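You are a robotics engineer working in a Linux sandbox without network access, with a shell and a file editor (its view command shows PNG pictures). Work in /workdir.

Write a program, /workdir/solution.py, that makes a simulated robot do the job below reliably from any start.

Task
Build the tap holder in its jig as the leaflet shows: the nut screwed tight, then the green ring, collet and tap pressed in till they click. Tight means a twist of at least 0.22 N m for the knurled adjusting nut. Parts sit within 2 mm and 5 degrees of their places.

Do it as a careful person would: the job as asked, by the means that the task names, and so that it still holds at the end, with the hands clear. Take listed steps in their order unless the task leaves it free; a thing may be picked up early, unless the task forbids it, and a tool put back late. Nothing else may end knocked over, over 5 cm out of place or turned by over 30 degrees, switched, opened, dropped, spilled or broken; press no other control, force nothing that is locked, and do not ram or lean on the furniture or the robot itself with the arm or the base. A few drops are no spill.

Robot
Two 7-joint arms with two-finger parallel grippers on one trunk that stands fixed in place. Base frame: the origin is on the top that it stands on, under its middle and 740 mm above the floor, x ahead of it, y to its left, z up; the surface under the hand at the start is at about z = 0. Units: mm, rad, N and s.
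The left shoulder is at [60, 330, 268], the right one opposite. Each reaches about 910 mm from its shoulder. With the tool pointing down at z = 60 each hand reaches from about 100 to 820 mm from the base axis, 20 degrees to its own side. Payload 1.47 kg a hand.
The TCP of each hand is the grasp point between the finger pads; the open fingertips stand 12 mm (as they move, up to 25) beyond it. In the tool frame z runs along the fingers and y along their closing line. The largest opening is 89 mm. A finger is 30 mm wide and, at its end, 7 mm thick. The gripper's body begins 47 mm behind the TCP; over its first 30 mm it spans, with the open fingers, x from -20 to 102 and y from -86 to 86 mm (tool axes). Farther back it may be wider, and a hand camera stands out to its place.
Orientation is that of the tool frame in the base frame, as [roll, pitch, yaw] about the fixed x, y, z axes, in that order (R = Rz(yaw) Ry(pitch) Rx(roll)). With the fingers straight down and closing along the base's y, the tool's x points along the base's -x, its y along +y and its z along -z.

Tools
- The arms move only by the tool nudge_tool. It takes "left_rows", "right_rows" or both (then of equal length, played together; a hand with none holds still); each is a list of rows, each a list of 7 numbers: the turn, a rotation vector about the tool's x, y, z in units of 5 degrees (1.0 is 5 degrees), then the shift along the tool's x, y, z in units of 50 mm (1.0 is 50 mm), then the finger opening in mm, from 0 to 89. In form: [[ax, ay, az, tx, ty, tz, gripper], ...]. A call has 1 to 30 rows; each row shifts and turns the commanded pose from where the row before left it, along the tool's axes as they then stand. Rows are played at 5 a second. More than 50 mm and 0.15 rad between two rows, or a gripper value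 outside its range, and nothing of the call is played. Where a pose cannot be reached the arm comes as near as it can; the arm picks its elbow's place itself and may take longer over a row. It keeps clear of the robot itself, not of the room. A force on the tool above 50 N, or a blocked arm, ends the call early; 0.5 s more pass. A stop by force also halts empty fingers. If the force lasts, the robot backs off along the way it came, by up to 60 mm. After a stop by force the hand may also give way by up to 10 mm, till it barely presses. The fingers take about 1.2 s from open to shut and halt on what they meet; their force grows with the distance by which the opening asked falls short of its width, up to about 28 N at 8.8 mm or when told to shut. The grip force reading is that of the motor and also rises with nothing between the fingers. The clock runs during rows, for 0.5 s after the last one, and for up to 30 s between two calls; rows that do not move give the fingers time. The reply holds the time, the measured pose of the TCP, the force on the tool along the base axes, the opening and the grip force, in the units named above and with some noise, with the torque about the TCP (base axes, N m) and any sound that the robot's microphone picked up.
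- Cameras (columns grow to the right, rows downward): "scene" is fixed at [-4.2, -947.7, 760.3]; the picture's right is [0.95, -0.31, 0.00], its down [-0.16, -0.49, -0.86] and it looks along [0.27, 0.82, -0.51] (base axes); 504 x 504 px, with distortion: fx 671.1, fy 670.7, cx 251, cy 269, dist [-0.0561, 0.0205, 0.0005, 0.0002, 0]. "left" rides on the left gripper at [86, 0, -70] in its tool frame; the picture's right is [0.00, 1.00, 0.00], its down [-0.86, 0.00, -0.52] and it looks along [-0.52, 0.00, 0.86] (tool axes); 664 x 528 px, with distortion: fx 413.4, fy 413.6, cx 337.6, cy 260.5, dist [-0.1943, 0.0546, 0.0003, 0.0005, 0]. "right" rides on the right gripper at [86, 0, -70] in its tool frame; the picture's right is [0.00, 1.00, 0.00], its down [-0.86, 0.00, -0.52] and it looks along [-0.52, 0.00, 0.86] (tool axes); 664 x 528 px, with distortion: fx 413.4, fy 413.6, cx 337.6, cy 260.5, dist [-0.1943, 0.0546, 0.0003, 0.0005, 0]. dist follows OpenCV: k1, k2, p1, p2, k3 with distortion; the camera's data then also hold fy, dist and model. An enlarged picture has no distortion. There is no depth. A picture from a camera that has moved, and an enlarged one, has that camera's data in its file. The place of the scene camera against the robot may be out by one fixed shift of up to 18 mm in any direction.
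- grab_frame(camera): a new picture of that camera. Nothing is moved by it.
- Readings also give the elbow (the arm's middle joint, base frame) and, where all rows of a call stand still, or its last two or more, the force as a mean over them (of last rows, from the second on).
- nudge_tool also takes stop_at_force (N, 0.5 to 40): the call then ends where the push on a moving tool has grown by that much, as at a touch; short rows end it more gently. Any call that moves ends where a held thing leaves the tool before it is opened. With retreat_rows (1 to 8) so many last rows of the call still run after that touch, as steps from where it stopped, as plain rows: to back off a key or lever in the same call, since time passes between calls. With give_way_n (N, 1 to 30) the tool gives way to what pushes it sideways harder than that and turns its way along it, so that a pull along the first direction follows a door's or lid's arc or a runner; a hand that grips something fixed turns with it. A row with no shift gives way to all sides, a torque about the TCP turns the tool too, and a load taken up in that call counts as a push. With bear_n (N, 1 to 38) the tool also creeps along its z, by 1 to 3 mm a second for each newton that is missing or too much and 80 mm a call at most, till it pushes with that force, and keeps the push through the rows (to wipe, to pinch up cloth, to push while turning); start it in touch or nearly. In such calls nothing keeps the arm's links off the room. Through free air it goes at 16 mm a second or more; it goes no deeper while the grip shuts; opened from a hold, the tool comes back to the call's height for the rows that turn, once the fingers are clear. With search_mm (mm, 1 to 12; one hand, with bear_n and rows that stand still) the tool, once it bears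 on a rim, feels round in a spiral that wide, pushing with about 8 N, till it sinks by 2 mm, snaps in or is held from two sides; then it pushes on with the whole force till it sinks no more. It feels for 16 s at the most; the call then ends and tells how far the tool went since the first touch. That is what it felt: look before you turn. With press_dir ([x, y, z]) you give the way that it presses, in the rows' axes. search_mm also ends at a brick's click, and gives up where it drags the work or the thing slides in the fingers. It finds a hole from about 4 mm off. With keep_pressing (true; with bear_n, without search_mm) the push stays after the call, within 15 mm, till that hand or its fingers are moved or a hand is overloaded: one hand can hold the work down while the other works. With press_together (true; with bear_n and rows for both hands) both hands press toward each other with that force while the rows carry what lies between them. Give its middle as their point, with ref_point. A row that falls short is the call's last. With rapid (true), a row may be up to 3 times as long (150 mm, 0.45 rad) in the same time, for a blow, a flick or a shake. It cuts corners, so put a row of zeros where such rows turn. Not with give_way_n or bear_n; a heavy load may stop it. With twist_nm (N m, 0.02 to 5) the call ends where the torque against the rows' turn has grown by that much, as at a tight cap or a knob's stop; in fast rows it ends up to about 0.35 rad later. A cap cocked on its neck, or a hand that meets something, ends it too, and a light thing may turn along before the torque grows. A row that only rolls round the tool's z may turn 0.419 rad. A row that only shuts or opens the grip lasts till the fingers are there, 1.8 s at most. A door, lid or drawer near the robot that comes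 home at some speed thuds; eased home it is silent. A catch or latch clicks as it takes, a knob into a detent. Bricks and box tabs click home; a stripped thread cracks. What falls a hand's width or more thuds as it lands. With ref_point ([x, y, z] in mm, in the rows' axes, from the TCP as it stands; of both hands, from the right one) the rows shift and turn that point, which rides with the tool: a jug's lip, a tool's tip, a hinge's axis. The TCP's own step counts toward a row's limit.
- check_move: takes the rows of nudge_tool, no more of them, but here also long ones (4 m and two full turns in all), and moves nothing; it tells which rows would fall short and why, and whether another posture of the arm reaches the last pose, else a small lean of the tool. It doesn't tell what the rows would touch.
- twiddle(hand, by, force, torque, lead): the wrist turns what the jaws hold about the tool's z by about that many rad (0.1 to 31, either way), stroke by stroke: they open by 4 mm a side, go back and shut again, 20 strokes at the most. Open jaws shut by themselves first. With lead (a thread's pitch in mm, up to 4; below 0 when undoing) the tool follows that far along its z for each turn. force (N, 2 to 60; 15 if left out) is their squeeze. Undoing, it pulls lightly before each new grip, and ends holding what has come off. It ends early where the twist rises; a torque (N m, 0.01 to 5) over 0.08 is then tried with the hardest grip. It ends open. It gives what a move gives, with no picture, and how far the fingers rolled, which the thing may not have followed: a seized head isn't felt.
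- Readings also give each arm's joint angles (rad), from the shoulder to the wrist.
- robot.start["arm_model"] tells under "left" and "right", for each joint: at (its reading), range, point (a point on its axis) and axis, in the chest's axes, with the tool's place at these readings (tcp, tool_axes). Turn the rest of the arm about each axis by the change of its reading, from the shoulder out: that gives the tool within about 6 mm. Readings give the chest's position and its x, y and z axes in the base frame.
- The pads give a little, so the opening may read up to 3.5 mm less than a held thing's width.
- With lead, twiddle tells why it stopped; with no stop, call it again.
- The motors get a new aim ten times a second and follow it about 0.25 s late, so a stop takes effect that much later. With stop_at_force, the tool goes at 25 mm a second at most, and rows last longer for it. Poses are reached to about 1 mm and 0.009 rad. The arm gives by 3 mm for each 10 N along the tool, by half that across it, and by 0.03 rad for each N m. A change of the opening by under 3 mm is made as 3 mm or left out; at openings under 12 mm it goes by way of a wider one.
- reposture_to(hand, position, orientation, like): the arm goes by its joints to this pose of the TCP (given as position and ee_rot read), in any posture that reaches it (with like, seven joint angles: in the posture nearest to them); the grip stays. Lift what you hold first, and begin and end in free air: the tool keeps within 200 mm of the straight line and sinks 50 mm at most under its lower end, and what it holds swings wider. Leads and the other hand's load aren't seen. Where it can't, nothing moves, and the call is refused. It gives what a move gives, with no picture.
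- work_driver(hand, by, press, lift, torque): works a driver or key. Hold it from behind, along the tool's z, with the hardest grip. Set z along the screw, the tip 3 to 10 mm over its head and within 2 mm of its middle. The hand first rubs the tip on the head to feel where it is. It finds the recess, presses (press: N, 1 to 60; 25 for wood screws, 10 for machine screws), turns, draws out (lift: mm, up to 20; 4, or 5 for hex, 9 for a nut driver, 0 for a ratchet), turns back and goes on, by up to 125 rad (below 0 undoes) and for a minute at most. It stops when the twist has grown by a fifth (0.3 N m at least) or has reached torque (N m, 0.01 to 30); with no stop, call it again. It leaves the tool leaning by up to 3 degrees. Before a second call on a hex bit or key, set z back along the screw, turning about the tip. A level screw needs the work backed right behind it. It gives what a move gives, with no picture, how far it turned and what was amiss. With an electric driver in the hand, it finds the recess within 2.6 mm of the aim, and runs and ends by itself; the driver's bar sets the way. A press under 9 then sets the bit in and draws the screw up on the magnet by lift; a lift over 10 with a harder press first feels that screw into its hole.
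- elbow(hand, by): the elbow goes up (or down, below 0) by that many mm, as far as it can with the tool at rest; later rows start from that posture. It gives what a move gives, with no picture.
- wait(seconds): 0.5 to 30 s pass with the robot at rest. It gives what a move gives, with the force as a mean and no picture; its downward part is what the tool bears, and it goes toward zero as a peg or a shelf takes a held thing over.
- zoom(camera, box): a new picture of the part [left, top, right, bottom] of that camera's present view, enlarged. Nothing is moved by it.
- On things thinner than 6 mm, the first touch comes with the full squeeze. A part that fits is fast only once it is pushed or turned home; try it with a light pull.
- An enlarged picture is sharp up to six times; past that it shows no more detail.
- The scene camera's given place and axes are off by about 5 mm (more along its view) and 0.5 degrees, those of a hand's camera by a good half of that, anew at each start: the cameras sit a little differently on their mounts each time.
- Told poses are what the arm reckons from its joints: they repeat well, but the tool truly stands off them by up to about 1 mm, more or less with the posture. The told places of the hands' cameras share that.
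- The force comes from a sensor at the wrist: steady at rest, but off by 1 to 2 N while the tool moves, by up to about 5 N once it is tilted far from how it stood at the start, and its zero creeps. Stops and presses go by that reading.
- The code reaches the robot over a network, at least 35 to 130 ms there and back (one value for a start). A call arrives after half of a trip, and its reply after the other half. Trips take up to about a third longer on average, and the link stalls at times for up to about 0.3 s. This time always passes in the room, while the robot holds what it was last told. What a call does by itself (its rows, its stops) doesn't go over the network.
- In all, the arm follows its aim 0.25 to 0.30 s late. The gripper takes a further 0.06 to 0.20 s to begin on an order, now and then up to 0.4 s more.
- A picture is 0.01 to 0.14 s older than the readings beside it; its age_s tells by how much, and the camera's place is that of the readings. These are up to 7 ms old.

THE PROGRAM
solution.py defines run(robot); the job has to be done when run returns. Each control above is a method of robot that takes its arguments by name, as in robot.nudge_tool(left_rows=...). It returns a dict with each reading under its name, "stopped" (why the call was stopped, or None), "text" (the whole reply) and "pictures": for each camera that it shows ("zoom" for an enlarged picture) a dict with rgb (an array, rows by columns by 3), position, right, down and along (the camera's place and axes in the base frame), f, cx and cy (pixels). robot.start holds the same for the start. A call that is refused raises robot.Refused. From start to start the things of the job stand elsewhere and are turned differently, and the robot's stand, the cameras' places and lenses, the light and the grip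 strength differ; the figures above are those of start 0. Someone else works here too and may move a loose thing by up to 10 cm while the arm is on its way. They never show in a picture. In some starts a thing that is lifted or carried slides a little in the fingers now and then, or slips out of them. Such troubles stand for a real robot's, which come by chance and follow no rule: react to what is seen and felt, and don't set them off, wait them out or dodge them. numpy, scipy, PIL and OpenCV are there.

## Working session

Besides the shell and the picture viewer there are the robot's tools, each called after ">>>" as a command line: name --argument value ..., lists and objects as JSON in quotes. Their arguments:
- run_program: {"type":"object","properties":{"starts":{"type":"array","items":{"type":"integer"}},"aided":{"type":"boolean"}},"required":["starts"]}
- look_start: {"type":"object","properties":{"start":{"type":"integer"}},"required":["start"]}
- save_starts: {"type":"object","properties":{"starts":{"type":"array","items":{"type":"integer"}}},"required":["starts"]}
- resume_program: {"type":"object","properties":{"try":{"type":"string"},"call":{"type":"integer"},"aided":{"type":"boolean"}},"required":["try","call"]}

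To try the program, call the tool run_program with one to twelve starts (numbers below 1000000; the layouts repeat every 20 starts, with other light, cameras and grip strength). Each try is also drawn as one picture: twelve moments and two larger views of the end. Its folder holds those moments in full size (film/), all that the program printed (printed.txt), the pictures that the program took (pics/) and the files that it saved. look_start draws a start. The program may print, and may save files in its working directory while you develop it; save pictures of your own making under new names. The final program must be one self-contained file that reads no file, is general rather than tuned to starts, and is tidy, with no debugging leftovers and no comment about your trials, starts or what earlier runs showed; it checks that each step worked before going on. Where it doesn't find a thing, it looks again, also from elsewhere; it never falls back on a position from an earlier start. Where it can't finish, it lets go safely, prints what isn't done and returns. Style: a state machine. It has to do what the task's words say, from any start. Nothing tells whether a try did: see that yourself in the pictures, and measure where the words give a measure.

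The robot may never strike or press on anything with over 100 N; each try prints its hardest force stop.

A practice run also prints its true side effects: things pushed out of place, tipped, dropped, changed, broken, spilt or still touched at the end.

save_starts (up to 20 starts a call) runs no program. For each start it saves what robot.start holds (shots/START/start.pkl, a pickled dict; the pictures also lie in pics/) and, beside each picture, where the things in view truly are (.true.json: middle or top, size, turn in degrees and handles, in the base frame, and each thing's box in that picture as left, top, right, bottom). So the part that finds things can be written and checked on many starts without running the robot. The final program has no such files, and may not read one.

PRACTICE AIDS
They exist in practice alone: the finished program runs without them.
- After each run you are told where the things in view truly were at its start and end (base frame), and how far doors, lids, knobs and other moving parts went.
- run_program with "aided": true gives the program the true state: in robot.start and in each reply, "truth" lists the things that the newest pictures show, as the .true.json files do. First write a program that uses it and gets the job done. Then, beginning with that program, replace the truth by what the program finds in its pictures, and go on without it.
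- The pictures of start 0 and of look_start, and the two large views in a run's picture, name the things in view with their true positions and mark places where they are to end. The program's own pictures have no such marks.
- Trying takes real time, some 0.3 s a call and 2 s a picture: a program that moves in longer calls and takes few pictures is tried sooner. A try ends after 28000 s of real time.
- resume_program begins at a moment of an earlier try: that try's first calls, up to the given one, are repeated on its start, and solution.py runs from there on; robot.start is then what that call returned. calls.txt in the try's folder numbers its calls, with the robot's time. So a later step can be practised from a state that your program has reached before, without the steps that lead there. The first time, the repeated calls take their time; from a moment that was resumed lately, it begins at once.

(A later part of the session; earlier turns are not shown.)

```bash
cd /workdir; cat src/55_planner.py
```

```text
# ---------------------------------------------------------------- planning

YAWS = deg(np.arange(0, 360, 30))
STEEPEST = deg(62)


def aimed(target, distance, yaw, pitch):
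    """The tool's pose at which its camera looks at the target from that far."""
    R = pointing_down(yaw, pitch)
    return frame(R, target - R @ apply(LENS, Z * distance))


def lowest(tool, low, high):
    """The height of the lowest corner of each block."""
    return tool[2, 3] + np.minimum(low * tool[2, :3], high * tool[2, :3]).sum(-1)


def lean_of(hold):
    """The angle between the fingers and the axis of the part in them."""
    return angle_between(hold[:3, 2], -Z)


def can_insert(kind, hold):
    return lean_of(hold) < deg(60 if kind is TAP else 18)


def can_stand(kind, hold):
    """Whether the hand keeps clear of the table when it stands the part on it."""
    return lean_of(hold) < STEEPEST and lowest(np.linalg.inv(hold), *bulk(kind.width + 14, kind.width)).min() > 3


@cache
def holds(kind):
    """The ways to hold a part, each as a cost and the part's pose in the tool frame."""
    low, high = kind.grip
    line = np.outer(np.linspace(low, high, 15) - (low + high) / 2, Z)
    found = []
    for lean in deg([sign * a for a in (12, 25, 33, 39, 45, 55, 65, 77, 90, 103, 115) for sign in (1, -1)] + [0]):
        R = turn(Y, lean) @ DOWN
        for aside, depth in grid((0, 5, -5, 10, -10), np.arange(-12, 21, 1.0 if kind.is_ring else 2.0)):
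            contact = line @ R.T + (aside, 0, -depth)
            inset = np.min([15 - abs(contact[:, 0]), -contact[:, 2], contact[:, 2] + 38], 0)
            cover = min(ramp(inset, 0, 3 if kind.is_ring else 6).mean() * max((high - low) / 22, 1), 1)
            if cover < 0.15:
                continue
            hold = frame(R, (aside, 0, tip_depth(kind.width) - depth) - R @ Z * (low + high) / 2)
            if can_insert(kind, hold):
                cost = abs(lean) * 4 + 0.3 * max(-lowest(np.linalg.inv(hold), *bulk(kind.width)).min() - 1, 0)
            else:
                cost = 7 if can_stand(kind, hold) and kind is not TAP else 14
            found.append((cost + 8 * (1 - cover) + 0.04 * abs(aside) + 0.01 * depth, hold))
    return found


@dataclass
class Grasp:
    tool: np.ndarray
    hold: np.ndarray
    opening: float


class Planner:
    """Finds poses and ways for one hand that keep clear of the things on the bench."""

    def __init__(self, hand, bench):
        self.hand, self.bench = hand, bench

    @staticmethod
    def room(tool, blocks, cloud, table=True):
        """How far the blocks, which ride on the tool, stay from the table and the cloud."""
        low, high = blocks
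        points = (cloud - tool[:3, 3]) @ tool[:3, :3]
        points = points[((points > low.min(0) - 25) & (points < high.max(0) + 25)).all(1)]
        gaps = np.maximum(low[:, None] - points, points - high[:, None]).max(2)
        return min(gaps.min(initial=25), lowest(tool, low, high).min() if table else 25)

    def forearm_is_clear(self, q):
        leaflet = self.bench.furniture.get(LEAFLET)
        points = self.hand.arm.forearm(q)
        return leaflet is None or np.linalg.norm(leaflet.cloud(30.0)[:, None] - points, axis=-1).min() > 70

    def strain(self, tool):
        """How awkward the pose is for the arm."""
        q, strain = self.hand.arm.posture(tool)
        if q is None or not self.forearm_is_clear(q):
            return np.inf
        cramped = 25 - self.room(tool, bulk(WIDE_OPEN), TRUNK.cloud(20.0), table=False)
        return strain + 0.15 * abs(q - self.hand.q).max() + 0.2 * cramped

    def travel(self, goal):
        """Takes the empty hand up, over and down to a pose; tells whether there was a way."""
        hand, arm = self.hand, self.hand.arm
        cloud, blocks = self.bench.cloud(12.0), bulk(hand.opening)
        at_goal = arm.posture(goal)[0]
        for height in (200, 270, 340, 420) if LEAFLET in self.bench.furniture else (420,):
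            start, end = raised(hand.aim, height), raised(goal, height)
            first, last = arm.posture(start, hand.q)[0], arm.posture(end, at_goal)[0]
            if last is None:
                continue
            way = np.linspace(hand.q if first is None else first, last, 24)
            if all(self.room(arm.tool(q), blocks, cloud) > 12 and self.forearm_is_clear(q) for q in way[1:-1]):
                if not hand.is_at(start, 3):
                    hand.move(start)
                if hand.reposture(end, last) and (hand.is_at(goal, 3) or hand.can_move(goal)):
                    return hand.is_at(goal, 1.5) or hand.move(goal)
        return False

    def travel_to_any(self, options):
        """Takes the empty hand to one of the poses, each given after a cost, that it reaches with ease."""
        cloud, blocks = self.bench.cloud(12.0), bulk(self.hand.opening)
        rated = [(cost + self.strain(T), T) for cost, T in options if self.room(T, blocks, cloud) > 12]
        return any(self.travel(T) for cost, T in sorted(rated, key=lambda r: r[0])[:5] if cost < np.inf)

    def go_to_see(self, thing, distance, earlier, best_pitch=0):
        """Takes the camera to a slanting view of the thing, from another side than the earlier views."""
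        options, probes = [], some(20, thing.cloud(8.0))[0]
        screens = self.bench.near(thing.centre, 150, thing)
        for yaw, pitch in grid(YAWS, best_pitch + deg([0, -12, 12])):
            T = aimed(thing.centre, distance, yaw, pitch)
            eye = apply(T, LENS[:3, 3])
            apart = min([angle_between(eye - thing.centre, view.eye - thing.centre) for view in earlier] + [1])
            hidden = sum(screen.hides(probes, eye).mean() for screen in screens)
            options.append((8 * max(0.62 - apart, 0) + 4 * hidden + 2 * abs(pitch - best_pitch), T))
        return self.travel_to_any(options)

    def carry(self, part, hold, options):
        """Takes the held part up, over and down to one of the poses of the tool, each given after a cost."""
        hand, cloud = self.hand, self.bench.cloud(8.0)
        own = apply(hold, part.cloud(8.0))
        low, high = bulk(hand.width)
        blocks = np.vstack([low, own.min(0)]), np.vstack([high, own.max(0)])
        rated = [(cost + self.strain(T) + 0.5 * np.linalg.norm(rotation_between(hand.aim, T)), T)
                 for cost, T in options if self.room(T, blocks, cloud) > 6]
        for cost, goal in sorted(rated, key=lambda r: r[0]):
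            for height in hand.aim[2, 3] + np.array([0, 40, 80, 130, 190]) if cost < np.inf else ():
                way = raised(hand.aim, height), raised(goal, height), goal
                if all(self.room(T, blocks, cloud) > 14 for T in between(*way[:2], 20, 0.2)):
                    if hand.can_move(*way):
                        return hand.move(*way, step=30.0)
                    break
        return False

    def grasp(self, part, failed):
        """The best way to take hold of a part as it lies, by choice unlike the tool's poses that have failed."""
        kind, axis = KIND_OF[part.shape], part.axis
        axis = Z if axis[2] > np.cos(deg(4)) else -axis if kind.is_ring and axis[2] < 0 else axis
        R = turn(Z, heading(axis)) @ turn(Y, angle_between(axis, Z))
        pose = frame(R, part.centre - axis * part.shape.middle[2])
        fine, coarse = self.bench.cloud(4.0, part), self.bench.cloud(12.0, part)
        own = part.shape.cloud(4.0)
        cloud = np.vstack([fine[np.linalg.norm(fine - part.centre, axis=1) < 55 + part.shape.size / 2],
                           coarse[np.linalg.norm(coarse - part.centre, axis=1) < 350],
                           apply(pose, own[np.hypot(*own.T[:2]) > kind.width / 2 + 2])])
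        costs, poses = map(np.array, zip(*holds(kind)))
        tools = pose @ frame(turn(Z, deg(np.arange(0, 360, 10))), np.zeros((36, 3)))[:, None] @ np.linalg.inv(poses)
        tilts, rolls = np.arccos(np.clip(-tools[..., 2, 2], -1, 1)), abs(tools[..., 2, 1])
        costs = np.where(tilts < STEEPEST, costs + tilts ** 2 + 4 * rolls, np.inf)
        for tool in failed:
            costs += 4 * (np.einsum("...ij,ij->...", tools[..., :3, :3], tool[:3, :3]) > 1 + 2 * np.cos(deg(20)))
        best, at_most, strains = None, np.inf, {}
        for i, j in zip(*np.unravel_index(np.argsort(costs, None), costs.shape)):
            tool, cost = tools[i, j], costs[i, j]
            if cost >= at_most:
                break
            if lowest(tool, *bulk(kind.width + 7, kind.width)).min() < 2.5:
                continue
            attitude = i, round(poses[j][0, 2], 3), poses[j][2, 2] > 0
            if attitude not in strains:
                strains[attitude] = 0.6 * self.strain(tool)
            for spare, extra in (16, 0), (7, 1.5):
                total = cost + strains[attitude] + extra
                if total < at_most:
                    low, high = bulk(kind.width + spare, kind.width)
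                    if self.room(tool, (low, high), cloud) > 2.3:
                        sideways = self.room(tool, (low, high - 5 * Z), cloud)
                        total += 0.4 * max(7 - sideways, 0)
                        if total < at_most:
                            best, at_most = Grasp(tool, poses[j], kind.width + spare), total - 0.05
        return best

    def resting_places(self, kind, hold):
        """Poses of the tool, each after a cost, that put the held part on a free spot from which it is
        nearer to going in: standing if the hand can do that, else lying where it can be taken from its top."""
        hand, standing = self.hand, can_stand(kind, hold) and kind is not TAP
        lean = 0 if standing else max(lean_of(hold) - STEEPEST, 0) if kind.is_ring else deg(76 if kind is BODY else 90)
        up = hold[:3, :3].T @ -Z
        R = turn(Y, lean) @ turn(Z, np.pi - heading(up)) if lean else np.eye(3)
        height = -((kind.shape.cloud(4.0) - kind.shape.middle) @ R[2]).min()
        spots = grid(span(230, 480, 25), hand.side * span(-40, 460, 25), [0])
        free = KDTree(self.bench.cloud(8.0) * (1, 1, 0)).query(spots)[0] - kind.shape.size / 2
        costs = np.linalg.norm(spots - (400, hand.side * 240, 0), axis=1) / 200 - np.minimum(free, 90) / 30
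        options = []
        for _ in range(4):
            spot, cost = spots[costs.argmin()], costs.min()
            costs[np.linalg.norm(spots - spot, axis=1) < 70] = np.inf
            for yaw in YAWS:
                pose = frame(turn(Z, yaw) @ R, spot + Z * height) @ frame(p=-kind.shape.middle)
                tool = pose @ np.linalg.inv(hold)
                if lean and not kind.is_ring:
                    regrasp = frame(turn(Z, yaw) @ pointing_down(0, -deg(50)), spot + Z * 30)
                    if self.room(regrasp, bulk(kind.width + 16), self.bench.cloud(12.0)) > 5:
                        options.append((cost + self.strain(regrasp), tool))
                elif self.room(tool, bulk(kind.width + 14), self.bench.cloud(12.0), table=False) > 8:
                    options.append((cost, tool))
        return options
```

```bash
cd /workdir; cat src/60_job.py
```

```text
# ---------------------------------------------------------------- the job

class State(Enum):
    SURVEY = auto()
    CALIBRATE = auto()
    TAKE_STOCK = auto()
    FIND = auto()
    GRASP = auto()
    SET_DOWN = auto()
    INSERT = auto()
    KEY = auto()
    SCREW = auto()
    PRESS = auto()
    CHECK = auto()
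    RECOVER = auto()
    FINISH = auto()
    END = auto()


@dataclass(frozen=True)
class Step:
    kind: Kind
    top: float      # the height of the part's top once it is home
    then: State     # what follows once it has gone in

    @property
    def seat(self):
        return self.top - self.kind.shape.height


LEAFLET_STEPS = [
    Step(BODY, 111.0, State.KEY), Step(FRICTION_DISC, 57.0, State.CHECK), Step(DRIVE_RING, 66.2, State.CHECK),
    Step(FRICTION_DISC, 70.2, State.CHECK), Step(PRESSURE_PLATE, 75.2, State.CHECK),
    Step(WAVE_SPRING, 80.2, State.CHECK), Step(WAVE_SPRING, 85.2, State.CHECK), Step(SLIP_WASHER, 88.2, State.CHECK),
    Step(NUT, 100.2, State.SCREW), Step(GREEN_RING, 111.0, State.PRESS), Step(COLLET, 123.0, State.PRESS),
    Step(TAP, 182.3, State.PRESS)]

TRIES_PER_STEP = 16
HOVER = 55.0            # above the mouth, where the camera sees both it and the held part
BLOCK_TO_SLOT = deg(54.0)   # from where the body's dogs meet the outside of the jig's blocks
THREAD_PITCH = 1.5
TIGHT = 0.33            # N m


class Job:
    """The state machine: the method of each state does its work and gives the next state."""

    def __init__(self, robot):
        self.robot, self.bench = robot, Bench()
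        self.hands = [Hand(robot, "left"), Hand(robot, "right")]
        self.hand, self.parked, self.calibrated = self.hands[0], [], []
        self.steps, self.tries, self.surveys = list(LEAFLET_STEPS), 0, 0
        self.overhead, self.ahead = [], []
        self.part = self.hold = self.axis = None
        self.swap_hands, self.failed_grasps = False, []

    def run(self):
        state = State.SURVEY
        while state is not State.END:
            if state in (State.SURVEY, State.FIND, State.RECOVER):
                self.tries += 1
                state = state if self.tries <= TRIES_PER_STEP else State.FINISH
            try:
                state = getattr(self, state.name.lower())()
            except (Trouble, self.robot.Refused) as trouble:
                print(f"{state.name.lower()}: {trouble}")
                state = State.END if state is State.FINISH else State.RECOVER

    @property
    def step(self):
        return self.steps[0]

    @property
    def kind(self):
        return self.steps[0].kind

    @property
    def planner(self):
        return Planner(self.hand, self.bench)

    # ---- looking

    def park(self, hand):
        if hand not in self.parked:
            aside = [(0, frame(pointing_down(yaw), (150, hand.side * 680, 400))) for yaw in np.pi + deg([0, 45, -45])]
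            if not Planner(hand, self.bench).travel_to_any(aside):
                raise Trouble("no way to park the arm")
            self.parked.append(hand)

    def use(self, hand):
        """Takes one hand for the work, with its fingers open and the other one out of its way."""
        for other in self.hands:
            if other is not hand:
                self.park(other)
        self.hand, self.parked = hand, [other for other in self.parked if other is not hand]
        if hand.opening < WIDE_OPEN:
            hand.grip(WIDE_OPEN)

    def survey(self):
        """Pictures of the whole table, from other places each time."""
        yaw, x, ys = [(0, 340, (330, 100)), (np.pi, 460, (380, 130)), (0, 400, (420, 30))][self.surveys % 3]
        self.surveys += 1
        self.overhead, self.ahead = [], []
        for hand in sorted(self.hands, key=lambda h: h is not self.hand):
            self.use(hand)
            for y in ys:
                target = np.array([x, hand.side * y, 0.0])
                options = [(4 * abs(a), aimed(target, 532, yaw + a, deg(-37))) for a in deg([0, 20, -20, 45, -45])]
                if self.planner.travel_to_any(options):
                    self.overhead.append(hand.look(target, 255))
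            target = np.array([600, hand.side * ys[1], 130.0])
            if self.planner.travel_to_any([(abs(a), aimed(target, 520, a, deg(8))) for a in deg([0, 20, -20])]):
                self.ahead.append(hand.look())
        complete = self.overhead and self.ahead and self.bench.find_furniture(self.overhead, self.ahead)
        if JIG not in self.bench.furniture or not complete and self.surveys < 3:
            return State.SURVEY
        return State.CALIBRATE if len(self.calibrated) < len(self.hands) else State.TAKE_STOCK

    def calibrate(self):
        """Finds how each camera sits on its mount, from views of the empty jig."""
        for hand in sorted(self.hands, key=lambda h: h is not self.hand):
            if hand in self.calibrated:
                continue
            self.use(hand)
            jig, views = self.bench.furniture[JIG], []
            for distance, pitch in (380, 12), (190, 0), (190, -20), (260, 20), (190, 0):
                if self.planner.go_to_see(jig, distance, views, deg(pitch)):
                    views.append(hand.look(jig.centre, 85))
            views += [view for view in showing(self.overhead, jig.centre) if view.camera is hand.camera]
            jig = fit_mount(views, jig)
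            if jig is None:
                del self.bench.furniture[JIG]
                return State.SURVEY
            self.bench.furniture[JIG] = jig
            self.calibrated.append(hand)
        self.bench.find_furniture(self.overhead, self.ahead)
        return State.TAKE_STOCK

    def take_stock(self):
        self.bench.loose = []
        self.bench.take_stock(self.overhead, [step.kind for step in self.steps])
        return State.FIND if self.bench.sightings(self.kind) else State.SURVEY

    def find(self):
        """Makes out the next part's pose from close by, and looks around if it isn't where it seemed to be."""
        bench, kind = self.bench, self.kind
        if not bench.sightings(kind):
            return State.SURVEY
        lead = min(bench.sightings(kind), key=lambda thing: np.linalg.norm(thing.centre - self.hand.pose[:3, 3]))
        self.use(self.hands[int(lead.centre[1] < 0) ^ self.swap_hands])
        views = []
        for _ in range(2):
            if self.planner.go_to_see(lead, 240, views):
                views.append(self.hand.look(lead.centre, 42 + kind.shape.size / 2))
        if not views:
            self.swap_hands = not self.swap_hands
            return State.FIND
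        self.part = bench.make_out(lead, views, 30)
        if self.part:
            for other in [thing for thing in bench.near(self.part.centre, 45, self.part) if thing in bench.loose]:
                bench.make_out(other, views, 10)
            return State.GRASP
        print(f"the {kind.name} isn't where it seemed to be")
        bench.loose.remove(lead)
        bench.false_leads.append(lead.centre)
        if len(bench.false_leads) % 2 == 0:
            return State.SURVEY
        views = []
        for _ in range(2):
            if self.planner.go_to_see(lead, 380, views):
                views.append(self.hand.look(lead.centre, 180))
        bench.take_stock(views, [step.kind for step in self.steps if step.kind is kind])
        return State.FIND

    # ---- handling

    def approach(self):
        """Takes the hand to where a grasp of the part begins; gives the grasp and how far it is from there."""
        for _ in range(4):
            grasp = self.planner.grasp(self.part, self.failed_grasps)
            if grasp is None:
                break
            self.failed_grasps.append(grasp.tool)
            run_up = 40 + tip_depth(self.kind.width) - apply(grasp.hold, self.kind.shape.cloud(4.0))[:, 2].min()
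            if self.planner.travel(shifted(grasp.tool, -grasp.tool[:3, 2] * run_up)) and self.hand.can_move(grasp.tool):
                return grasp, run_up
        return None, None

    def grasp(self):
        hand, kind, part = self.hand, self.kind, self.part
        grasp, run_up = self.approach()
        if grasp is None:
            self.swap_hands, self.failed_grasps = not self.swap_hands, []
            return State.FIND
        ahead = grasp.tool[:3, 2]
        hand.grip(grasp.opening)
        seen = align([hand.look(part.centre, 20 + kind.shape.size / 2)], kind.shape, part.pose, CLOSE, 3.0,
                     screens=self.bench.near(part.centre, 80, part))
        if not is_sure(seen) or np.linalg.norm(seen.centre - part.centre) > 3.5:
            print(f"the {kind.name} seems to have moved")
            self.failed_grasps.pop()
            return State.FIND
        goal = shifted(grasp.tool, seen.centre - part.centre)
        hand.move(shifted(goal, -ahead * (run_up - 32)), step=15.0)
        short = hand.advance(ahead, run_up - 37, 6.0, 4.0)
        if short < 2:
            short = hand.advance(ahead, (goal - hand.pose)[:3, 3] @ ahead)
        if 2 > short > 0.3 and hand.stopped:
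            hand.shift(-0.5 * ahead)
        if short < 3:
            hand.grip(0)
        if short >= 3 or abs(hand.width - kind.width) > 3.5:
            print(f"the fingers missed the {kind.name}")
            hand.grip(grasp.opening)
            hand.shift(-ahead * run_up, step=15.0)
            return State.FIND
        self.hold = shifted(grasp.hold, (goal - hand.pose)[:3, 3] @ goal[:3, :3] * (1, 0, 1))
        hand.held_width = hand.width
        self.bench.loose.remove(part)
        self.bench.false_leads, self.swap_hands, self.failed_grasps = [], False, []
        hand.move(shifted(hand.aim, Z * 12), shifted(hand.aim, Z * 24), shifted(hand.aim, Z * 55), step=16.0)
        return State.INSERT if can_insert(kind, self.hold) else State.SET_DOWN

    def measure_hold(self, view):
        """Finds how the part now lies in the fingers."""
        shape, tool = self.kind.shape, view.tool
        pose, axes = tool @ self.hold, tool[:3, :3]
        middle = apply(pose, Z * np.mean(self.kind.grip))
        attitudes = [shifted(about(middle, turn(axes[:, 1], a)) @ pose, -middle) for a in deg(np.arange(-48, 49, 4))]
        places = middle + grid(span(-15, 15, 1), [0], span(-15, 20, 1)) @ axes.T
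        spread = [2.5, 0.7, 2.5, 0.005, 0.1, 0.005]
        expected, *others = (align([view], shape, start, spread, 2.5, axes) for start in
                             (pose, *best_few(shape, search([view], shape, attitudes, places, 1.5), 4)))
        expected.outline += 0.05
        best = best_of([expected, *others])
        if best.outline > 0.35:
            self.hold = np.linalg.inv(tool) @ best.pose

    def let_go(self):
        """Opens the fingers and draws them clear."""
        hand, self.hold = self.hand, None
        hand.grip(self.kind.width + 14)
        back = shifted(hand.aim, -hand.aim[:3, 2] * 36)
        hand.move(back, shifted(back, Z * 10), step=12.0)

    def set_down(self):
        """Puts the held part on the table so that it can be taken in a better way."""
        hand, shape = self.hand, self.kind.shape
        self.measure_hold(hand.look(apply(hand.pose @ self.hold, shape.middle), 20 + shape.size / 2))
        places = self.planner.resting_places(self.kind, self.hold)
        if not self.planner.carry(shape, self.hold, [(cost, shifted(T, Z * 25)) for cost, T in places]):
            raise Trouble("no place to put the part down")
        self.measure_hold(hand.look(apply(hand.pose @ self.hold, shape.middle), 20 + shape.size / 2))
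        part = Thing(shape, hand.pose @ self.hold)
        if part.axis[2] > np.cos(deg(30)):
            hand.move(about(part.centre, swing(part.axis, Z)) @ hand.aim)
        gap = Thing(shape, hand.pose @ self.hold).cloud(4.0)[:, 2].min()
        if hand.advance(-Z, gap - 5, 5.0, 4.0) < 1:
            hand.advance(-Z, 9, 3.0, 1.0)
        self.bench.loose.append(Thing(shape, hand.pose @ self.hold))
        self.let_go()
        return State.FIND

    # ---- building

    def mouth(self):
        """What the next part goes on or into, and the height of its rim."""
        if not self.bench.built:
            return self.bench.furniture[JIG], 38.0
        if self.kind is TAP:
            return self.bench.built[-1], self.bench.built[-1].pose[2, 3] + COLLET.shape.height
        return Thing(SHAFT_END, self.bench.built[0].pose), LEAFLET_STEPS[0].top

    def holding(self, height, yaw=0.0):
        """The tool's pose that holds the part upright on the holder's axis, with its lower end at that height."""
        R = turn(Z, yaw) @ swing(self.hand.aim[:3, :3] @ self.hold[:3, 2], Z) @ self.hand.aim[:3, :3]
        return frame(R, self.axis + Z * height - R @ self.hold[:3, 3])

    def held_height(self):
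        return (self.hand.pose @ self.hold)[2, 3]

    def line_up(self):
        """Measures the held part and the mouth under it in one picture."""
        hand, (mouth, rim) = self.hand, self.mouth()
        part = Thing(self.kind.shape, hand.pose @ self.hold)
        eye = apply(hand.pose, LENS[:3, 3])
        top, bottom = apply(part.pose, Z * part.shape.height) - eye, self.axis + Z * rim - eye
        view = hand.look(eye + 150 * unit(unit(top) + unit(bottom)), 75 * angle_between(top, bottom) + 30)
        self.measure_hold(view)
        screens = [Thing(part.shape, hand.pose @ self.hold), *(t for t in self.bench.built[1:] if t is not mouth)]
        seen = best_of(align([view], mouth.shape, shifted(mouth.pose, hand.pose[:3, 0] * off),
                             [1.5, 1.5, 0.1, 0.002, 0.002, 0.002], 2.5, screens=screens) for off in (0, 2, -2, 4, -4))
        if seen.outline > 0.3:
            self.axis = seen.pose[:3, 3] * (1, 1, 0)

    def insert(self):
        hand, (mouth, rim) = self.hand, self.mouth()
        self.axis = mouth.pose[:3, 3] * (1, 1, 0)
        options = [self.holding(rim + HOVER, yaw) for yaw in YAWS]
        roll = 0.6 if self.step.then in (State.KEY, State.SCREW) else 0
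        postures = [hand.arm.posture(T)[0] for T in options]
        options = [(roll * abs(q[6]), T) for q, T in zip(postures, options) if q is not None]
        if not self.planner.carry(self.kind.shape, self.hold, options):
            return State.SET_DOWN
        for aside in (0, 0), (0, 0), (1, 0), (-1, 0), (0, 1), (0, -1):
            for _ in range(3):
                self.line_up()
                if not can_insert(self.kind, self.hold):
                    return State.SET_DOWN
                if hand.is_at(self.holding(rim + HOVER), 5):
                    break
                hand.move(self.holding(rim + HOVER), step=15.0)
            hand.sounds = ""
            hand.move(shifted(self.holding(rim + 4), hand.aim[:3, :2] @ aside * 1.2), step=15.0)
            hand.advance(-Z, 12, 8.0)
            if self.held_height() < rim - 5.5:
                if self.held_height() > self.step.seat + 18:
                    hand.advance(-Z, self.held_height() - self.step.seat - 12, step=3.0)
                hand.advance(-Z, self.held_height() - self.step.seat + 2)
                if self.kind is not BODY:
                    self.let_go()
                return self.step.then
            print(f"the {self.kind.name} didn't go in")
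            hand.shift(Z * (rim + HOVER - self.held_height()), step=12.0)
        return State.RECOVER if self.kind is TAP else State.SET_DOWN

    def spin(self, angle, **guard):
        """Turns the tool clockwise round the holder's axis; tells whether it got all the way."""
        start = self.hand.aim
        goals = [about(self.axis, turn(Z, -a)) @ start for a in np.linspace(0, angle, 2 + int(abs(angle) / 0.115))[1:]]
        return self.hand.move(*goals, sweep=0.03 if guard else 0.12, **guard)

    def key(self):
        """Turns the body till the dogs under its flange sit in the jig's slots."""
        hand, seat = self.hand, self.step.seat
        way = -1 if hand.q[6] > 0 else 1

        def is_down():
            return self.held_height() < seat + 2.2

        def lower_after(angle):
            hand.shift(Z * (seat + 12 - self.held_height()), step=6.0)
            self.spin(angle)
            hand.advance(-Z, 14)

        for _ in range(3):
            if not is_down():
                lower_after(deg(60) * way)
                if is_down():
                    way = -way
        for _ in range(3):
            if not is_down():
                break
            hand.shift(Z * 1.0)
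            if self.spin(deg(88) * way, twist_nm=0.12):
                break
            blocked = hand.pose
            if not self.spin(-deg(14) * way, twist_nm=0.12):
                hand.advance(-Z, 3)
                self.let_go()
                return State.CHECK
            backed = abs(rotation_between(blocked, hand.aim)[2])
            for angle in BLOCK_TO_SLOT + backed, deg(-2.5), deg(5), deg(-7.5), deg(10):
                lower_after(angle * way)
                if is_down():
                    break
        print("the body's dogs didn't find the slots")
        hand.shift(Z * (38 + HOVER - self.held_height()), step=12.0)
        return State.SET_DOWN if self.tries % 2 else State.INSERT

    def over_axis(self, height, opening):
        """The upright tool on the holder's axis, with its fingertips at that height."""
        aim = self.hand.aim
        return frame(swing(aim[:3, 2], -Z) @ aim[:3, :3], self.axis + Z * (height + tip_depth(opening)))

    def touch(self):
        """Feels for the top of the part from above; gives how much higher than home it is."""
        hand, top = self.hand, self.step.top
        opening = 26.0 if self.kind is GREEN_RING else 30.0 if self.kind.is_ring else 0.0
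        above = max(top, LEAFLET_STEPS[0].top) + 14
        if hand.opening != opening:
            hand.move(raised(hand.aim, above + 26), self.over_axis(above, opening), step=20.0)
            hand.grip(opening)
        tips = hand.pose[2, 3] - tip_depth(opening)
        if tips < top + 6 or hand.advance(-Z, tips - top - 5, step=3.5) < 1:
            hand.advance(-Z, hand.pose[2, 3] - tip_depth(opening) - top + 5, step=1.0)
        return hand.pose[2, 3] - tip_depth(opening) - top

    def draw_back(self):
        self.hand.move(raised(self.hand.aim, max(self.step.top, LEAFLET_STEPS[0].top) + 45), step=15.0)

    def not_home(self):
        """Leaves the part to be looked for at the holder."""
        self.draw_back()
        self.bench.loose.append(Thing(self.kind.shape, flat(*self.axis[:2], self.step.seat + 5)))
        return State.FIND

    def screw(self):
        hand = self.hand
        hand.move(self.over_axis(self.step.seat + 8, self.kind.width), step=15.0)
        for _ in range(5):
            hand.call("twiddle", hand=hand.name, by=14, lead=THREAD_PITCH, torque=TIGHT)
            hand.opening = max(hand.width, self.kind.width + 8)
            if "torque asked for" in hand.stopped:
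                return State.CHECK
        return self.not_home()

    def press(self):
        hand = self.hand
        if not -2.5 < self.touch() < 12:
            return self.not_home()
        for force in 20, 30, 39, 39, 39:
            if "snap" in hand.sounds:
                return State.CHECK
            hand.shift(-Z * (force * 0.4 + 8), step=1.0, stop_at_force=force)
        return State.CHECK if "snap" in hand.sounds else self.not_home()

    def check(self):
        """Makes sure by its height that the part is home."""
        hand, step = self.hand, self.step
        if step.then is State.PRESS:
            hand.shift(Z * 5)
        off = self.touch()
        if off > 1.5 and step.then is State.CHECK:
            hand.advance(-Z, off + 3, 12.0)
            hand.shift(Z * 5)
            off = self.touch()
        if abs(off) > (2.2 if step.then is not State.PRESS else 5):
            print(f"the {step.kind.name} stands {off:.1f} mm from home")
            return self.not_home()
        self.draw_back()
        self.bench.built.append(Thing(step.kind.shape, shifted(self.bench.furniture[JIG].pose, Z * step.seat)))
        print(f"the {step.kind.name} is home ({off:+.1f} mm)")
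        self.steps, self.tries = self.steps[1:], 0
        return State.FIND if self.steps else State.FINISH

    def recover(self):
        """Gets the hand clear after a slip or a bump."""
        hand = self.hand
        if hand.held_width is not None:
            hand.shift(Z * 40, step=10.0)
            return State.INSERT if self.kind is TAP and can_insert(TAP, self.hold) else State.SET_DOWN
        if self.hold is None:
            hand.shift(Z * 50, step=10.0)
            return State.SURVEY if len(self.calibrated) < len(self.hands) else State.FIND
        x, y, z = apply(hand.pose @ self.hold, self.kind.shape.middle)
        self.let_go()
        at_holder = self.bench.built and np.linalg.norm((x, y) - self.bench.built[0].pose[:2, 3]) < 15
        if at_holder and self.step.then is State.CHECK:
            return State.CHECK
        self.bench.loose.append(Thing(self.kind.shape, flat(x, y, min(z, self.step.seat) if at_holder else 10)))
        return State.FIND

    def finish(self):
        """Lets go of what is still held, moves the hands away and tells what is left to do."""
        left = ", ".join(step.kind.name for step in self.steps)
        print(f"not fitted: {left}" if left else "the tap holder is built")
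        if self.hand.held_width is not None:
            self.hand.advance(-Z, self.held_height() + 10, step=3.0)
            self.let_go()
        for hand in self.hands:
            self.park(hand)
        return State.END


def run(robot):
    Job(robot).run()
```

```bash
cd /workdir; cat dev/tail.py dev/off.py dev/v.py dev/lg.sh dev/ed.py
```

```text
# ================= development only: logging and recording
import pickle, time, traceback
np.set_printoptions(precision=2, suppress=True, linewidth=200)
LOG = open('log.txt', 'w', buffering=1)
_print = print
def print(*a):
    _print('  !!', *a, file=LOG)
    if 'is home' not in a[0]: _print(*a)
def log(*a):
    _print(*a, file=LOG)
REC = dict(views=[], fits=[])
CLOCK = [0.0]; TRUTH = {}
_look, _call, _align = Hand.look, Hand.call, align
def _short(T): return '%s r%s' % (T[:3, 3].round(1), np.degrees(Rotation.from_matrix(T[:3, :3] @ DOWN).as_euler('xyz')).round(1))
def look(self, *a):
    v = _look(self, *a); v.n = len(REC['views'])
    REC['views'].append(dict(picture=dict(v.picture, rgb=cv2.imencode('.png', v.rgb)[1]), hand=self.name, tool=v.tool, opening=v.opening, state=JOB.now, truth=self.robot.last.get('truth'), mount=self.camera.mount))
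    log('    look', v.n, self.name); return v
Hand.look = look
def call(self, control, aim=None, **k):
    try: _call(self, control, aim, **k)
    finally:
        if aim is not None and not self.stopped:
            off = self.pose[:3, 3] - aim[:3, 3]; REC.setdefault('offs', []).append((self.name, self.robot.n, aim, self.pose, self.q, control, len(k.get(self.name + '_rows', [])), 'stop_at_force' in k))
            if np.linalg.norm(off) > 2.5: log('      OFF', off.round(1), 'q', self.q, repr(self.robot.last['text'][-200:]) if np.linalg.norm(off) > 3 else '')
Hand.call = call
_vi = View.__init__
def vi(self, picture, *a):
    _vi(self, picture, *a); self.picture = picture
View.__init__ = vi
class Spy:
    def __init__(s, r): s.r = r; s.n = 0; s.last = {}; s.start = r.start; s.Refused = r.Refused
    def __getattr__(s, k):
        f = getattr(s.r, k)
        def g(**a):
            try: o = f(**a)
            except s.r.Refused as e:
                log('    REFUSED', k, str(e)[:150]); raise
            s.n += 1; s.last = o
            if k == 'check_move':
                if 'fall short' in o['text']: log('    check:', o['text'][:170])
            elif k != 'zoom':
                h = a.get('hand') or ('left' if 'left_rows' in a else 'right'); CLOCK[0] = o['clock']
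                T = frame(Rotation.from_euler('xyz', o[h + '_ee_rot']).as_matrix(), o[h + '_position'])
                extra = {x: y for x, y in a.items() if not x.endswith('rows') and x not in ('hand', 'position', 'like', 'orientation')}
                more = ' | '.join(l for l in o['text'].split('\n') if not l.startswith(('clock', 'left', 'right', 'chest', 'stopped')))
                log('    #%d %.0fs %s %s n%d' % (s.n, o['clock'], h[0], k[:5], len(a.get(h + '_rows', []))), _short(T), 'w%.1f' % o[h + '_grip_width'], 'F', np.array(o[h + '_wrist_force']).round(1), 'Tz', o[h + '_torque'][2], 'q7 %.1f' % o[h + '_joint angles'][6], extra or '', (o['stopped'] or '')[:60], more[:150])
            return o
        return g
def _wrap(cls, name, show):
    f = getattr(cls, name)
    def g(self, *a, **k):
        t = time.process_time(); r = f(self, *a, **k)
        log('   ', name, show(self, a, r), 't%.1f' % (time.process_time() - t)); return r
    setattr(cls, name, g)
def _th(t):
    if t is None: return 'None'
    n = KIND_OF[t.shape].name if t.shape in KIND_OF else 'size%d' % t.shape.size
    return '%s %s ax%s (%.2f %.2f)' % (n, t.centre.round(1), t.axis.round(2), t.outline, t.colour)
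def _note(views, t):
    if t is not None: REC['fits'].append(([v.n for v in views], KIND_OF[t.shape].name if t.shape in KIND_OF else 'jig' if t.shape is JIG else 'shaft', t.pose, t.outline))
LASTFITS = []
def align(views, shape, pose, spread, reach, *a, **k):
    t = _align(views, shape, pose, spread, reach, *a, **k); LASTFITS.append(t)
    if k.get('screens') is not None and reach != 2.5:
        log('      fit', _th(t), 'moved', (t.centre - apply(pose, shape.middle)).round(2)); _note(views, t)
    return t
_wrap(Bench, 'make_out', lambda s, a, r: _th(r))
_wrap(Bench, 'spot', lambda s, a, r: a[0].name + ' ' + _th(r))
_wrap(Bench, 'take_stock', lambda s, a, r: '; '.join(_th(t) for t in s.loose if KIND_OF[t.shape] in a[1] and (t.outline < .6 or len(set(a[1])) == 1)))
_wrap(Bench, 'find_furniture', lambda s, a, r: '\n        '.join([''] + [_th(t) + ' yaw %.1f' % np.degrees(heading(t.pose[:3, 0])) for t in s.furniture.values()]))
_wrap(Planner, 'grasp', lambda s, a, r: r and '%s lean %.0f hold %s open %.0f' % (_short(r.tool), np.degrees(lean_of(r.hold)), r.hold[:3, 3].round(1), r.opening))
_wrap(Planner, 'carry', lambda s, a, r: r)
_mh = Job.measure_hold
def mh(self, view):
    old = self.hold; LASTFITS.clear(); _mh(self, view); _note([view], Thing(self.kind.shape, view.tool @ self.hold))
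    log('    hold', self.hold[:3, 3].round(2), self.hold[:3, 2].round(3), 'was', old[:3, 3].round(2), old[:3, 2].round(3), np.array([t.outline for t in LASTFITS]))
Job.measure_hold = mh
_lu = Job.line_up
def lu(self):
    _lu(self); t = best_of(LASTFITS[-5:]); log('    mouth', _th(t), np.array([t.outline for t in LASTFITS[-5:]])); REC['fits'].append(([len(REC['views']) - 1], 'jig' if t.shape is JIG else 'shaft' if t.shape is SHAFT_END else 'collet', t.pose, t.outline))
Job.line_up = lu
for _s in State:
    if _s is not State.END:
        def _mk(f, nm):
            def g(self):
                self.now = nm + ' ' + (self.kind.name if self.steps else '')
                log('==', self.now, 'call', self.robot.n, 'clock %.0f' % CLOCK[0], 'tries', self.tries, 'real %.0f cpu %.0f' % (time.time() - T0, time.process_time()))
                REC.setdefault('marks', {})[self.robot.n] = _snapshot(self, nm)
                if STOP(self, nm): return State.END
                return f(self)
            return g
        setattr(Job, _s.name.lower(), _mk(getattr(Job, _s.name.lower()), _s.name))
SHAPES = [k.shape for k in PLAINEST_FIRST] + [JIG, LEAFLET, TRUNK] + [b.bare for b in BOARDS]
def _snapshot(j, nm):
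    th = lambda t: (SHAPES.index(t.shape), t.pose, t.outline, t.colour)
    return dict(state=nm, steps=len(j.steps), hand=j.hands.index(j.hand), parked=[j.hands.index(h) for h in j.parked], hold=j.hold, axis=j.axis, part=j.bench.loose.index(j.part) if j.part in j.bench.loose else None,
                furniture=[th(t) for t in j.bench.furniture.values()], loose=[th(t) for t in j.bench.loose], built=[th(t) for t in j.bench.built],
                hands=[dict(aim=h.aim, opening=h.opening, held_width=h.held_width, sounds=h.sounds, mount=h.camera.mount) for h in j.hands])
def STOP(job, state): return False
RESUME = None
T0 = time.time()
#OPTIONS
def run(robot):
    global JOB
    spy = Spy(robot); first = None
    if RESUME:
        R = pickle.loads(RESUME); spy.start = dict(robot.start, pictures=R['start']); spy.n = R['call']
    REC['start'] = {h: spy.start['pictures'][h] for h in ('left', 'right')}; REC['model'] = {k: v for k, v in spy.start.items() if k != 'pictures'}
    JOB = j = Job(spy)
    if RESUME:
        S = R['mark']; th = lambda t: Thing(SHAPES[t[0]], *t[1:])
        j.steps = LEAFLET_STEPS[-S['steps']:]; j.hand = j.hands[S['hand']]; j.parked = [j.hands[i] for i in S['parked']]; j.hold, j.axis = S['hold'], S['axis']; j.calibrated = list(j.hands); j.surveys = 1
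        j.bench.furniture = {SHAPES[t[0]]: th(t) for t in S['furniture']}; j.bench.loose = list(map(th, S['loose'])); j.bench.built = list(map(th, S['built']))
        j.part = None if S['part'] is None else j.bench.loose[S['part']]
        for h, d in zip(j.hands, S['hands']): h.camera.mount = d.pop('mount'); h.__dict__.update(d)
        real = Job.survey; done = []
        def once(self):
            if done: return real(self)
            done.append(1); return State[S['state']]
        Job.survey = once
    try: j.run()
    except Exception:
        log(traceback.format_exc()); _print(traceback.format_exc()[-600:])
    REC['mounts'] = {h.name: h.camera.mount for h in j.hands}; log('mounts', [(h.camera.mount[:3, 3], np.degrees(rotation_between(np.eye(4), h.camera.mount))) for h in j.hands])
    pickle.dump(REC, open('rec.pkl', 'wb'))
import glob,pickle,time,sys,os
os.environ['OMP_NUM_THREADS']=os.environ['OPENBLAS_NUM_THREADS']='1'
for f in sorted(glob.glob('/workdir/src/*.py')): exec(compile(open(f).read(),f,'exec'))
from PIL import Image
np.set_printoptions(precision=2,suppress=True,linewidth=200)
MOUNTS=pickle.load(open('/workdir/dev/mounts.pkl','rb'))
def load(f):
    D=pickle.load(open(f,'rb')); cams={h:Camera(D['start'][h]) for h in ('left','right')}
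    for h in cams: cams[h].mount=MOUNTS.get((f,h),np.eye(4))
    class L(dict):
        def __missing__(s,k):
            v=D['views'][k]; s[k]=View(v['picture'],cams[v['hand']],v['tool'],v['opening']); return s[k]
    return D,L(),cams
def overlay(v,things,label=''):
    im=v.rgb.copy()
    for t in things:
        p,_=t.shape.edges(apply(np.linalg.inv(t.pose),v.eye),300 if t.shape.size*v.f/np.linalg.norm(t.centre-v.eye)>120 else 60); p=apply(t.pose,p); p=p[v.shows(p)]
        for a,b in v.project(p): cv2.circle(im,(int(a*16),int(b*16)),14,(255,0,255),-1,cv2.LINE_AA,4)
    cv2.putText(im,label,(5,20),0,.6,(255,255,0),2); return im[:524,:660]
def sheet(ims,cols,out='/workdir/view/a.png',width=1980):
    ims=[cv2.resize(i,(660,524)) for i in ims]
    while len(ims)%cols: ims.append(ims[0]*0)
    M=np.vstack([np.hstack(ims[i:i+cols]) for i in range(0,len(ims),cols)]); k=min(1,width/M.shape[1])
    Image.fromarray(cv2.resize(M,None,fx=k,fy=k,interpolation=cv2.INTER_AREA)).save(out)
KINDS={'holder body':BODY,'friction disc':FRICTION_DISC,'drive ring':DRIVE_RING,'pressure plate':PRESSURE_PLATE,'wave spring':WAVE_SPRING,'slip washer':SLIP_WASHER,'knurled adjusting nut':NUT,'size ring':GREEN_RING,'tap collet':COLLET,'machine tap':TAP}
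FILES=sorted(glob.glob('/workdir/runs/01[67]_*/data.pkl'))

def true_pose(t):
    k=KINDS[t['name']]; c=np.array(t['centre'],float); H=k.shape.height
    if t['tilt']==0: return flat(c[0],c[1],t['foot_top_z'][0])
def samples(name):
    for f in FILES:
        D,V,cams=load(f)
        for k,d in D['views'].items():
            if k.startswith('hover') and 'fine'+k[5:] in D['views']:
                tr=min((t for t in D['truth'] if t['name'] in KINDS and t['name'].split()[-1]==k.split('_')[1]),key=lambda t:np.linalg.norm(d['tool'][:2,3]-t['centre'][:2]))
                if tr['name']==name: yield f[23:25],tr,V[k],V['fine'+k[5:]],V['near'+k[5:]]

def rec(prefix):
    f=sorted(glob.glob('/workdir/runs/%s*/rec.pkl'%prefix))[0]
    R=pickle.load(open(f,'rb')); cams={h:Camera(R['start'][h]) for h in ('left','right')}
    for h in cams: cams[h].mount=R['mounts'][h]
    class L(dict):
        def __missing__(s,k):
            v=R['views'][k]; s[k]=View(dict(v['picture'],rgb=cv2.imdecode(v['picture']['rgb'],1)),cams[v['hand']],v['tool'],v['opening']); return s[k]
    return R,L(),cams
SHAPES=[k.shape for k in PLAINEST_FIRST]+[JIG,LEAFLET,TRUNK]+[b.bare for b in BOARDS]
NAMED={k.name:k.shape for k in PLAINEST_FIRST}; NAMED.update(jig=JIG,shaft=SHAFT_END)
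def bench_at(R,call):
    S=R['marks'][call]; th=lambda t:Thing(SHAPES[t[0]],*t[1:]); b=Bench()
    b.furniture={SHAPES[t[0]]:th(t) for t in S['furniture']}; b.loose=list(map(th,S['loose'])); b.built=list(map(th,S['built'])); return b,S
"""v.py run views... : sheet of recorded views with the fits made in them"""
exec(open('/workdir/dev/off.py').read())
R,V,cams=rec(sys.argv[1]); ims=[]
plain='plain' in sys.argv
for n in [int(a) for a in sys.argv[2:] if a.lstrip('-').isdigit()]:
    last={}
    for vs,name,pose,o in R['fits']:
        if n in vs: last[name]=Thing(NAMED[name],pose)
    ims.append(overlay(V[n],[] if plain else last.values(),'%d %s'%(n,R['views'][n]['state'])))
sheet(ims,min(len(ims),3) if len(ims)!=4 else 2)
#!/bin/bash
# lg.sh run 'from' 'to' : compact part of the log
f=$(ls -d /workdir/runs/$1* | head -1)/log.txt
sed -n "/$2/,/$3/p" $f | grep -v "^    look " | sed -e 's/stopped in row \([0-9]*\) ([a-z]* hand): the force.*/STOP\1/' -e "s/{'stop_at_force': \([0-9.]*\)}/f\1/" -e 's/ Tz -\?0\.0[0-4]\?\b//' -e 's/\[ */[/g' -e 's/  */ /g' -e 's/ nudge//' -e 's/ [0-9]*s \([lr]\) / \1 /' -e 's/ q7 -\?[0-9.]*//' | cut -c1-${W:-175} | head -${N:-200}
def sub(f,a,b):
    import glob
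    f=glob.glob('/workdir/src/%s*'%f)[0] if f.isdigit() else f
    s=open(f).read(); assert s.count(a)==1,(f,s.count(a),a); open(f,'w').write(s.replace(a,b))
def cut(f,a,z,b):
    """replace from the start of a up to (not including) z"""
    import glob
    f=glob.glob('/workdir/src/%s*'%f)[0] if f.isdigit() else f
    s=open(f).read(); assert s.count(a)==1,(f,s.count(a),a); i=s.index(a); j=s.index(z,i+1) if z else len(s); open(f,'w').write(s[:i]+b+s[j:])
```

```bash
cd /workdir; for s in 40 42 43 44 46 47 53 54; do echo "#### $s"; grep -E "^==|!!" runs/023_start$s/log.txt | grep -E "!!" | cut -c1-110 | sed 's/  !! //' | sed 's/ is home//' | tr '\n' ';'; echo; done; nproc; free -g | head -2
```

```text
#### 40
set_down: no place to put the part down;set_down: no place to put the part down;set_down: no place to put the part down;set_down: no place to put the part down;set_down: no place to put the part down;
#### 42
the holder body (-0.1 mm);the friction disc didn't go in;the friction disc (+0.1 mm);the drive ring seems to have moved;the drive ring (-0.3 mm);the friction disc (-0.2 mm);the pressure plate (-0.8 mm);the wave spring didn't go in;the wave spring (-0.3 mm);the wave spring (-0.8 mm);the slip washer (-0.3 mm);the adjusting nut (-0.4 mm);the green ring (+0.3 mm);the collet isn't where it seemed to be;the collet isn't where it seemed to be;the collet isn't where it seemed to be;the collet seems to have moved;the collet isn't where it seemed to be;
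#### 43
the holder body (-0.2 mm);the friction disc (-0.0 mm);the drive ring (-0.3 mm);the friction disc (-0.3 mm);the pressure plate (-0.1 mm);the wave spring didn't go in;the wave spring (-0.4 mm);the wave spring (-0.3 mm);the slip washer (-0.4 mm);the adjusting nut (-0.3 mm);the green ring didn't go in;the green ring (-0.0 mm);the collet isn't where it seemed to be;the collet (+0.1 mm);the tap (-0.1 mm);the tap holder is built;
#### 44
the body's dogs didn't find the slots;the holder body (-0.6 mm);the friction disc (-0.3 mm);the drive ring (-0.6 mm);the friction disc didn't go in;the friction disc (-0.6 mm);the pressure plate (-0.3 mm);the wave spring (-0.5 mm);the wave spring (-0.6 mm);the slip washer (-0.8 mm);the adjusting nut didn't go in;the adjusting nut didn't go in;the adjusting nut didn't go in;the adjusting nut (-1.0 mm);the green ring (-0.1 mm);set_down: the arm fell short;recover: the arm fell short;recover: the arm fell short;recover: the arm fell short;recover: the arm fell short;recover: the arm fell short;
#### 46
the holder body (-0.4 mm);the friction disc (-0.4 mm);the drive ring (-0.5 mm);the friction disc (-0.0 mm);the pressure plate (+0.1 mm);the wave spring didn't go in;the wave spring (-0.4 mm);the wave spring (-0.5 mm);the slip washer (-0.5 mm);the adjusting nut didn't go in;the adjusting nut (-0.3 mm);the green ring didn't go in;the green ring (+0.1 mm);set_down: no place to put the part down;set_down: no place to put the part down;set_down: no place to put the part down;set_down: no place to put the part down;set_down: no place to put the part down;set_down: no place to put the part down;
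#### 47
set_down: no place to put the part down;set_down: no place to put the part down;set_down: no place to put the part down;set_down: no place to put the part down;
#### 53
the holder body (-0.2 mm);the friction disc (-0.4 mm);the drive ring (-0.6 mm);the friction disc (-0.6 mm);the pressure plate (-0.5 mm);the wave spring (-0.5 mm);the wave spring (-0.7 mm);the slip washer (-0.4 mm);the adjusting nut (-0.8 mm);the green ring (-0.3 mm);the collet (-0.2 mm);press: the arm fell short;recover: the arm fell short;the tap isn't where it seemed to be;
#### 54
the holder body (-0.2 mm);the friction disc (-0.2 mm);the drive ring (-0.4 mm);the friction disc (-0.3 mm);the pressure plate (-0.4 mm);the wave spring (-0.6 mm);the wave spring (+0.1 mm);the slip washer (-0.5 mm);the adjusting nut (-0.5 mm);the green ring (+0.1 mm);the collet (+0.3 mm);the tap isn't where it seemed to be;set_down: no place to put the part down;set_down: no place to put the part down;set_down: no place to put the part down;set_down: no place to put the part down;
2
               total        used        free      shared  buff/cache   available
Mem:               3           0           3           0           0           3
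```

```bash
cd /workdir; N=70 dev/lg.sh 023_start43 '== INSERT green' '== FIND collet'
```

```text
== INSERT green ring call 465 clock 809 tries 1 real 1267 cpu 74
 #467 l n8 [350.5 49.7 193.6] r[-0.2 -0.1 40.1] w34.8 F [1.3 0.3 -0.4] 
 carry True t0.1
 hold [-0.74 0.29 27.59] [0.01 -0. -1. ] was [-0.37 0. 27.09] [0. 0. -1.] [0.81 0.75 0.39 0.32 0.23]
 mouth size26 [349.7 49.5 63. ] ax[0. 0. 1.] (0.74 0.97) [0.74 0.4 0.74 0.46 0.3 ]
 #469 l n4 [349.8 49. 142.4] r[-0.2 0.4 40.1] w34.8 F [1.5 0.3 -0.3] 
 #470 l n8 [350.1 49.1 135.4] r[-0.1 0.4 40.1] w34.8 F [1.2 0.6 0.3] f8.0 STOP8
 #471 l n4 [350.2 49.1 135.4] r[-0.1 0.4 40.1] w34.8 F [1.1 0.5 0.3] f8.0 STOP4
 !! the green ring didn't go in
 #472 l n5 [350.1 49. 193.3] r[-0.2 0.4 40.1] w34.8 F [1.4 0.4 -0.2] 
 hold [-1.02 0.09 27.23] [0.02 -0. -1. ] was [-0.74 0.29 27.59] [0.01 -0. -1. ] [0.82 0.77 0.39 0.23 0.14]
 mouth size26 [350.1 49.6 63. ] ax[0. 0. 1.] (0.74 0.99) [0.74 0.41 0.74 0.45 0.39]
 #474 l n4 [349.3 49.4 142.1] r[-0.4 1.4 40.1] w34.8 F [1.6 0.3 -0.2] 
 #475 l n8 [349.2 49.5 130. ] r[-0.4 1.2 40.2] w34.8 F [3.7 2. 0.4] f8.0 
 #476 l n3 [349.9 49.5 129.4] r[-0.3 1.3 40.1] w34.8 F [2. 1. 0.8] f4.0 STOP3
 #477 l n1 [349.5 48.7 129.6] r[-0.3 1.3 40.1] w48.8 F [1.5 0.3 -0.1] 
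 #478 l n4 [349.7 49.4 175.2] r[-0.3 1.3 40.2] w48.8 F [1.4 0.2 -0.1] 
== PRESS green ring call 478 clock 827 tries 1 real 1311 cpu 76
 #479 l n3 [348.8 48.4 150.1] r[0. 0.1 40.2] w48.8 F [1.3 0.4 0.1] 
 #480 l n1 [348.6 48.8 151. ] r[-0.1 0.1 40.2] w25.9 F [1.5 0.4 0.3] 
 #481 l n3 [349.4 49. 140.8] r[-0.1 0.1 40.2] w25.9 F [1.4 0.3 -0.1] f4.0 
 #482 l n10 [349.6 48.9 137.4] r[0. 0.1 40.2] w25.9 F [1.5 0.3 0.6] f4.0 STOP8
 #483 l n7 [349.7 48.9 137.4] r[0. 0.1 40.2] w25.9 F [1.4 0.4 0.4] f4.0 STOP3
 #484 l n16 [350.2 48. 136.2] r[0.1 0. 40.2] w28.9 F [2. -0.4 0.5] f20 STOP12
== CHECK green ring call 484 clock 838 tries 1 real 1338 cpu 76
 #485 l n1 [349. 49. 141.5] r[0.1 0. 40.2] w25.5 F [1.6 0.2 -0.1] 
 #486 l n11 [349.4 48.7 136.4] r[0.1 0. 40.2] w25.5 F [1.5 0.1 0.3] f4.0 STOP8
 #487 l n6 [349.4 48.6 136.3] r[0.1 0. 40.2] w25.5 F [1.5 0.2 0.5] f4.0 STOP4
 #488 l n2 [349.1 48.8 155.6] r[0.1 0. 40.2] w25.5 F [1.6 0.4 -0.4] 
 !! the green ring is home (-0.0 mm)
== FIND collet call 488 clock 843 tries 1 real 1350 cpu 76
```

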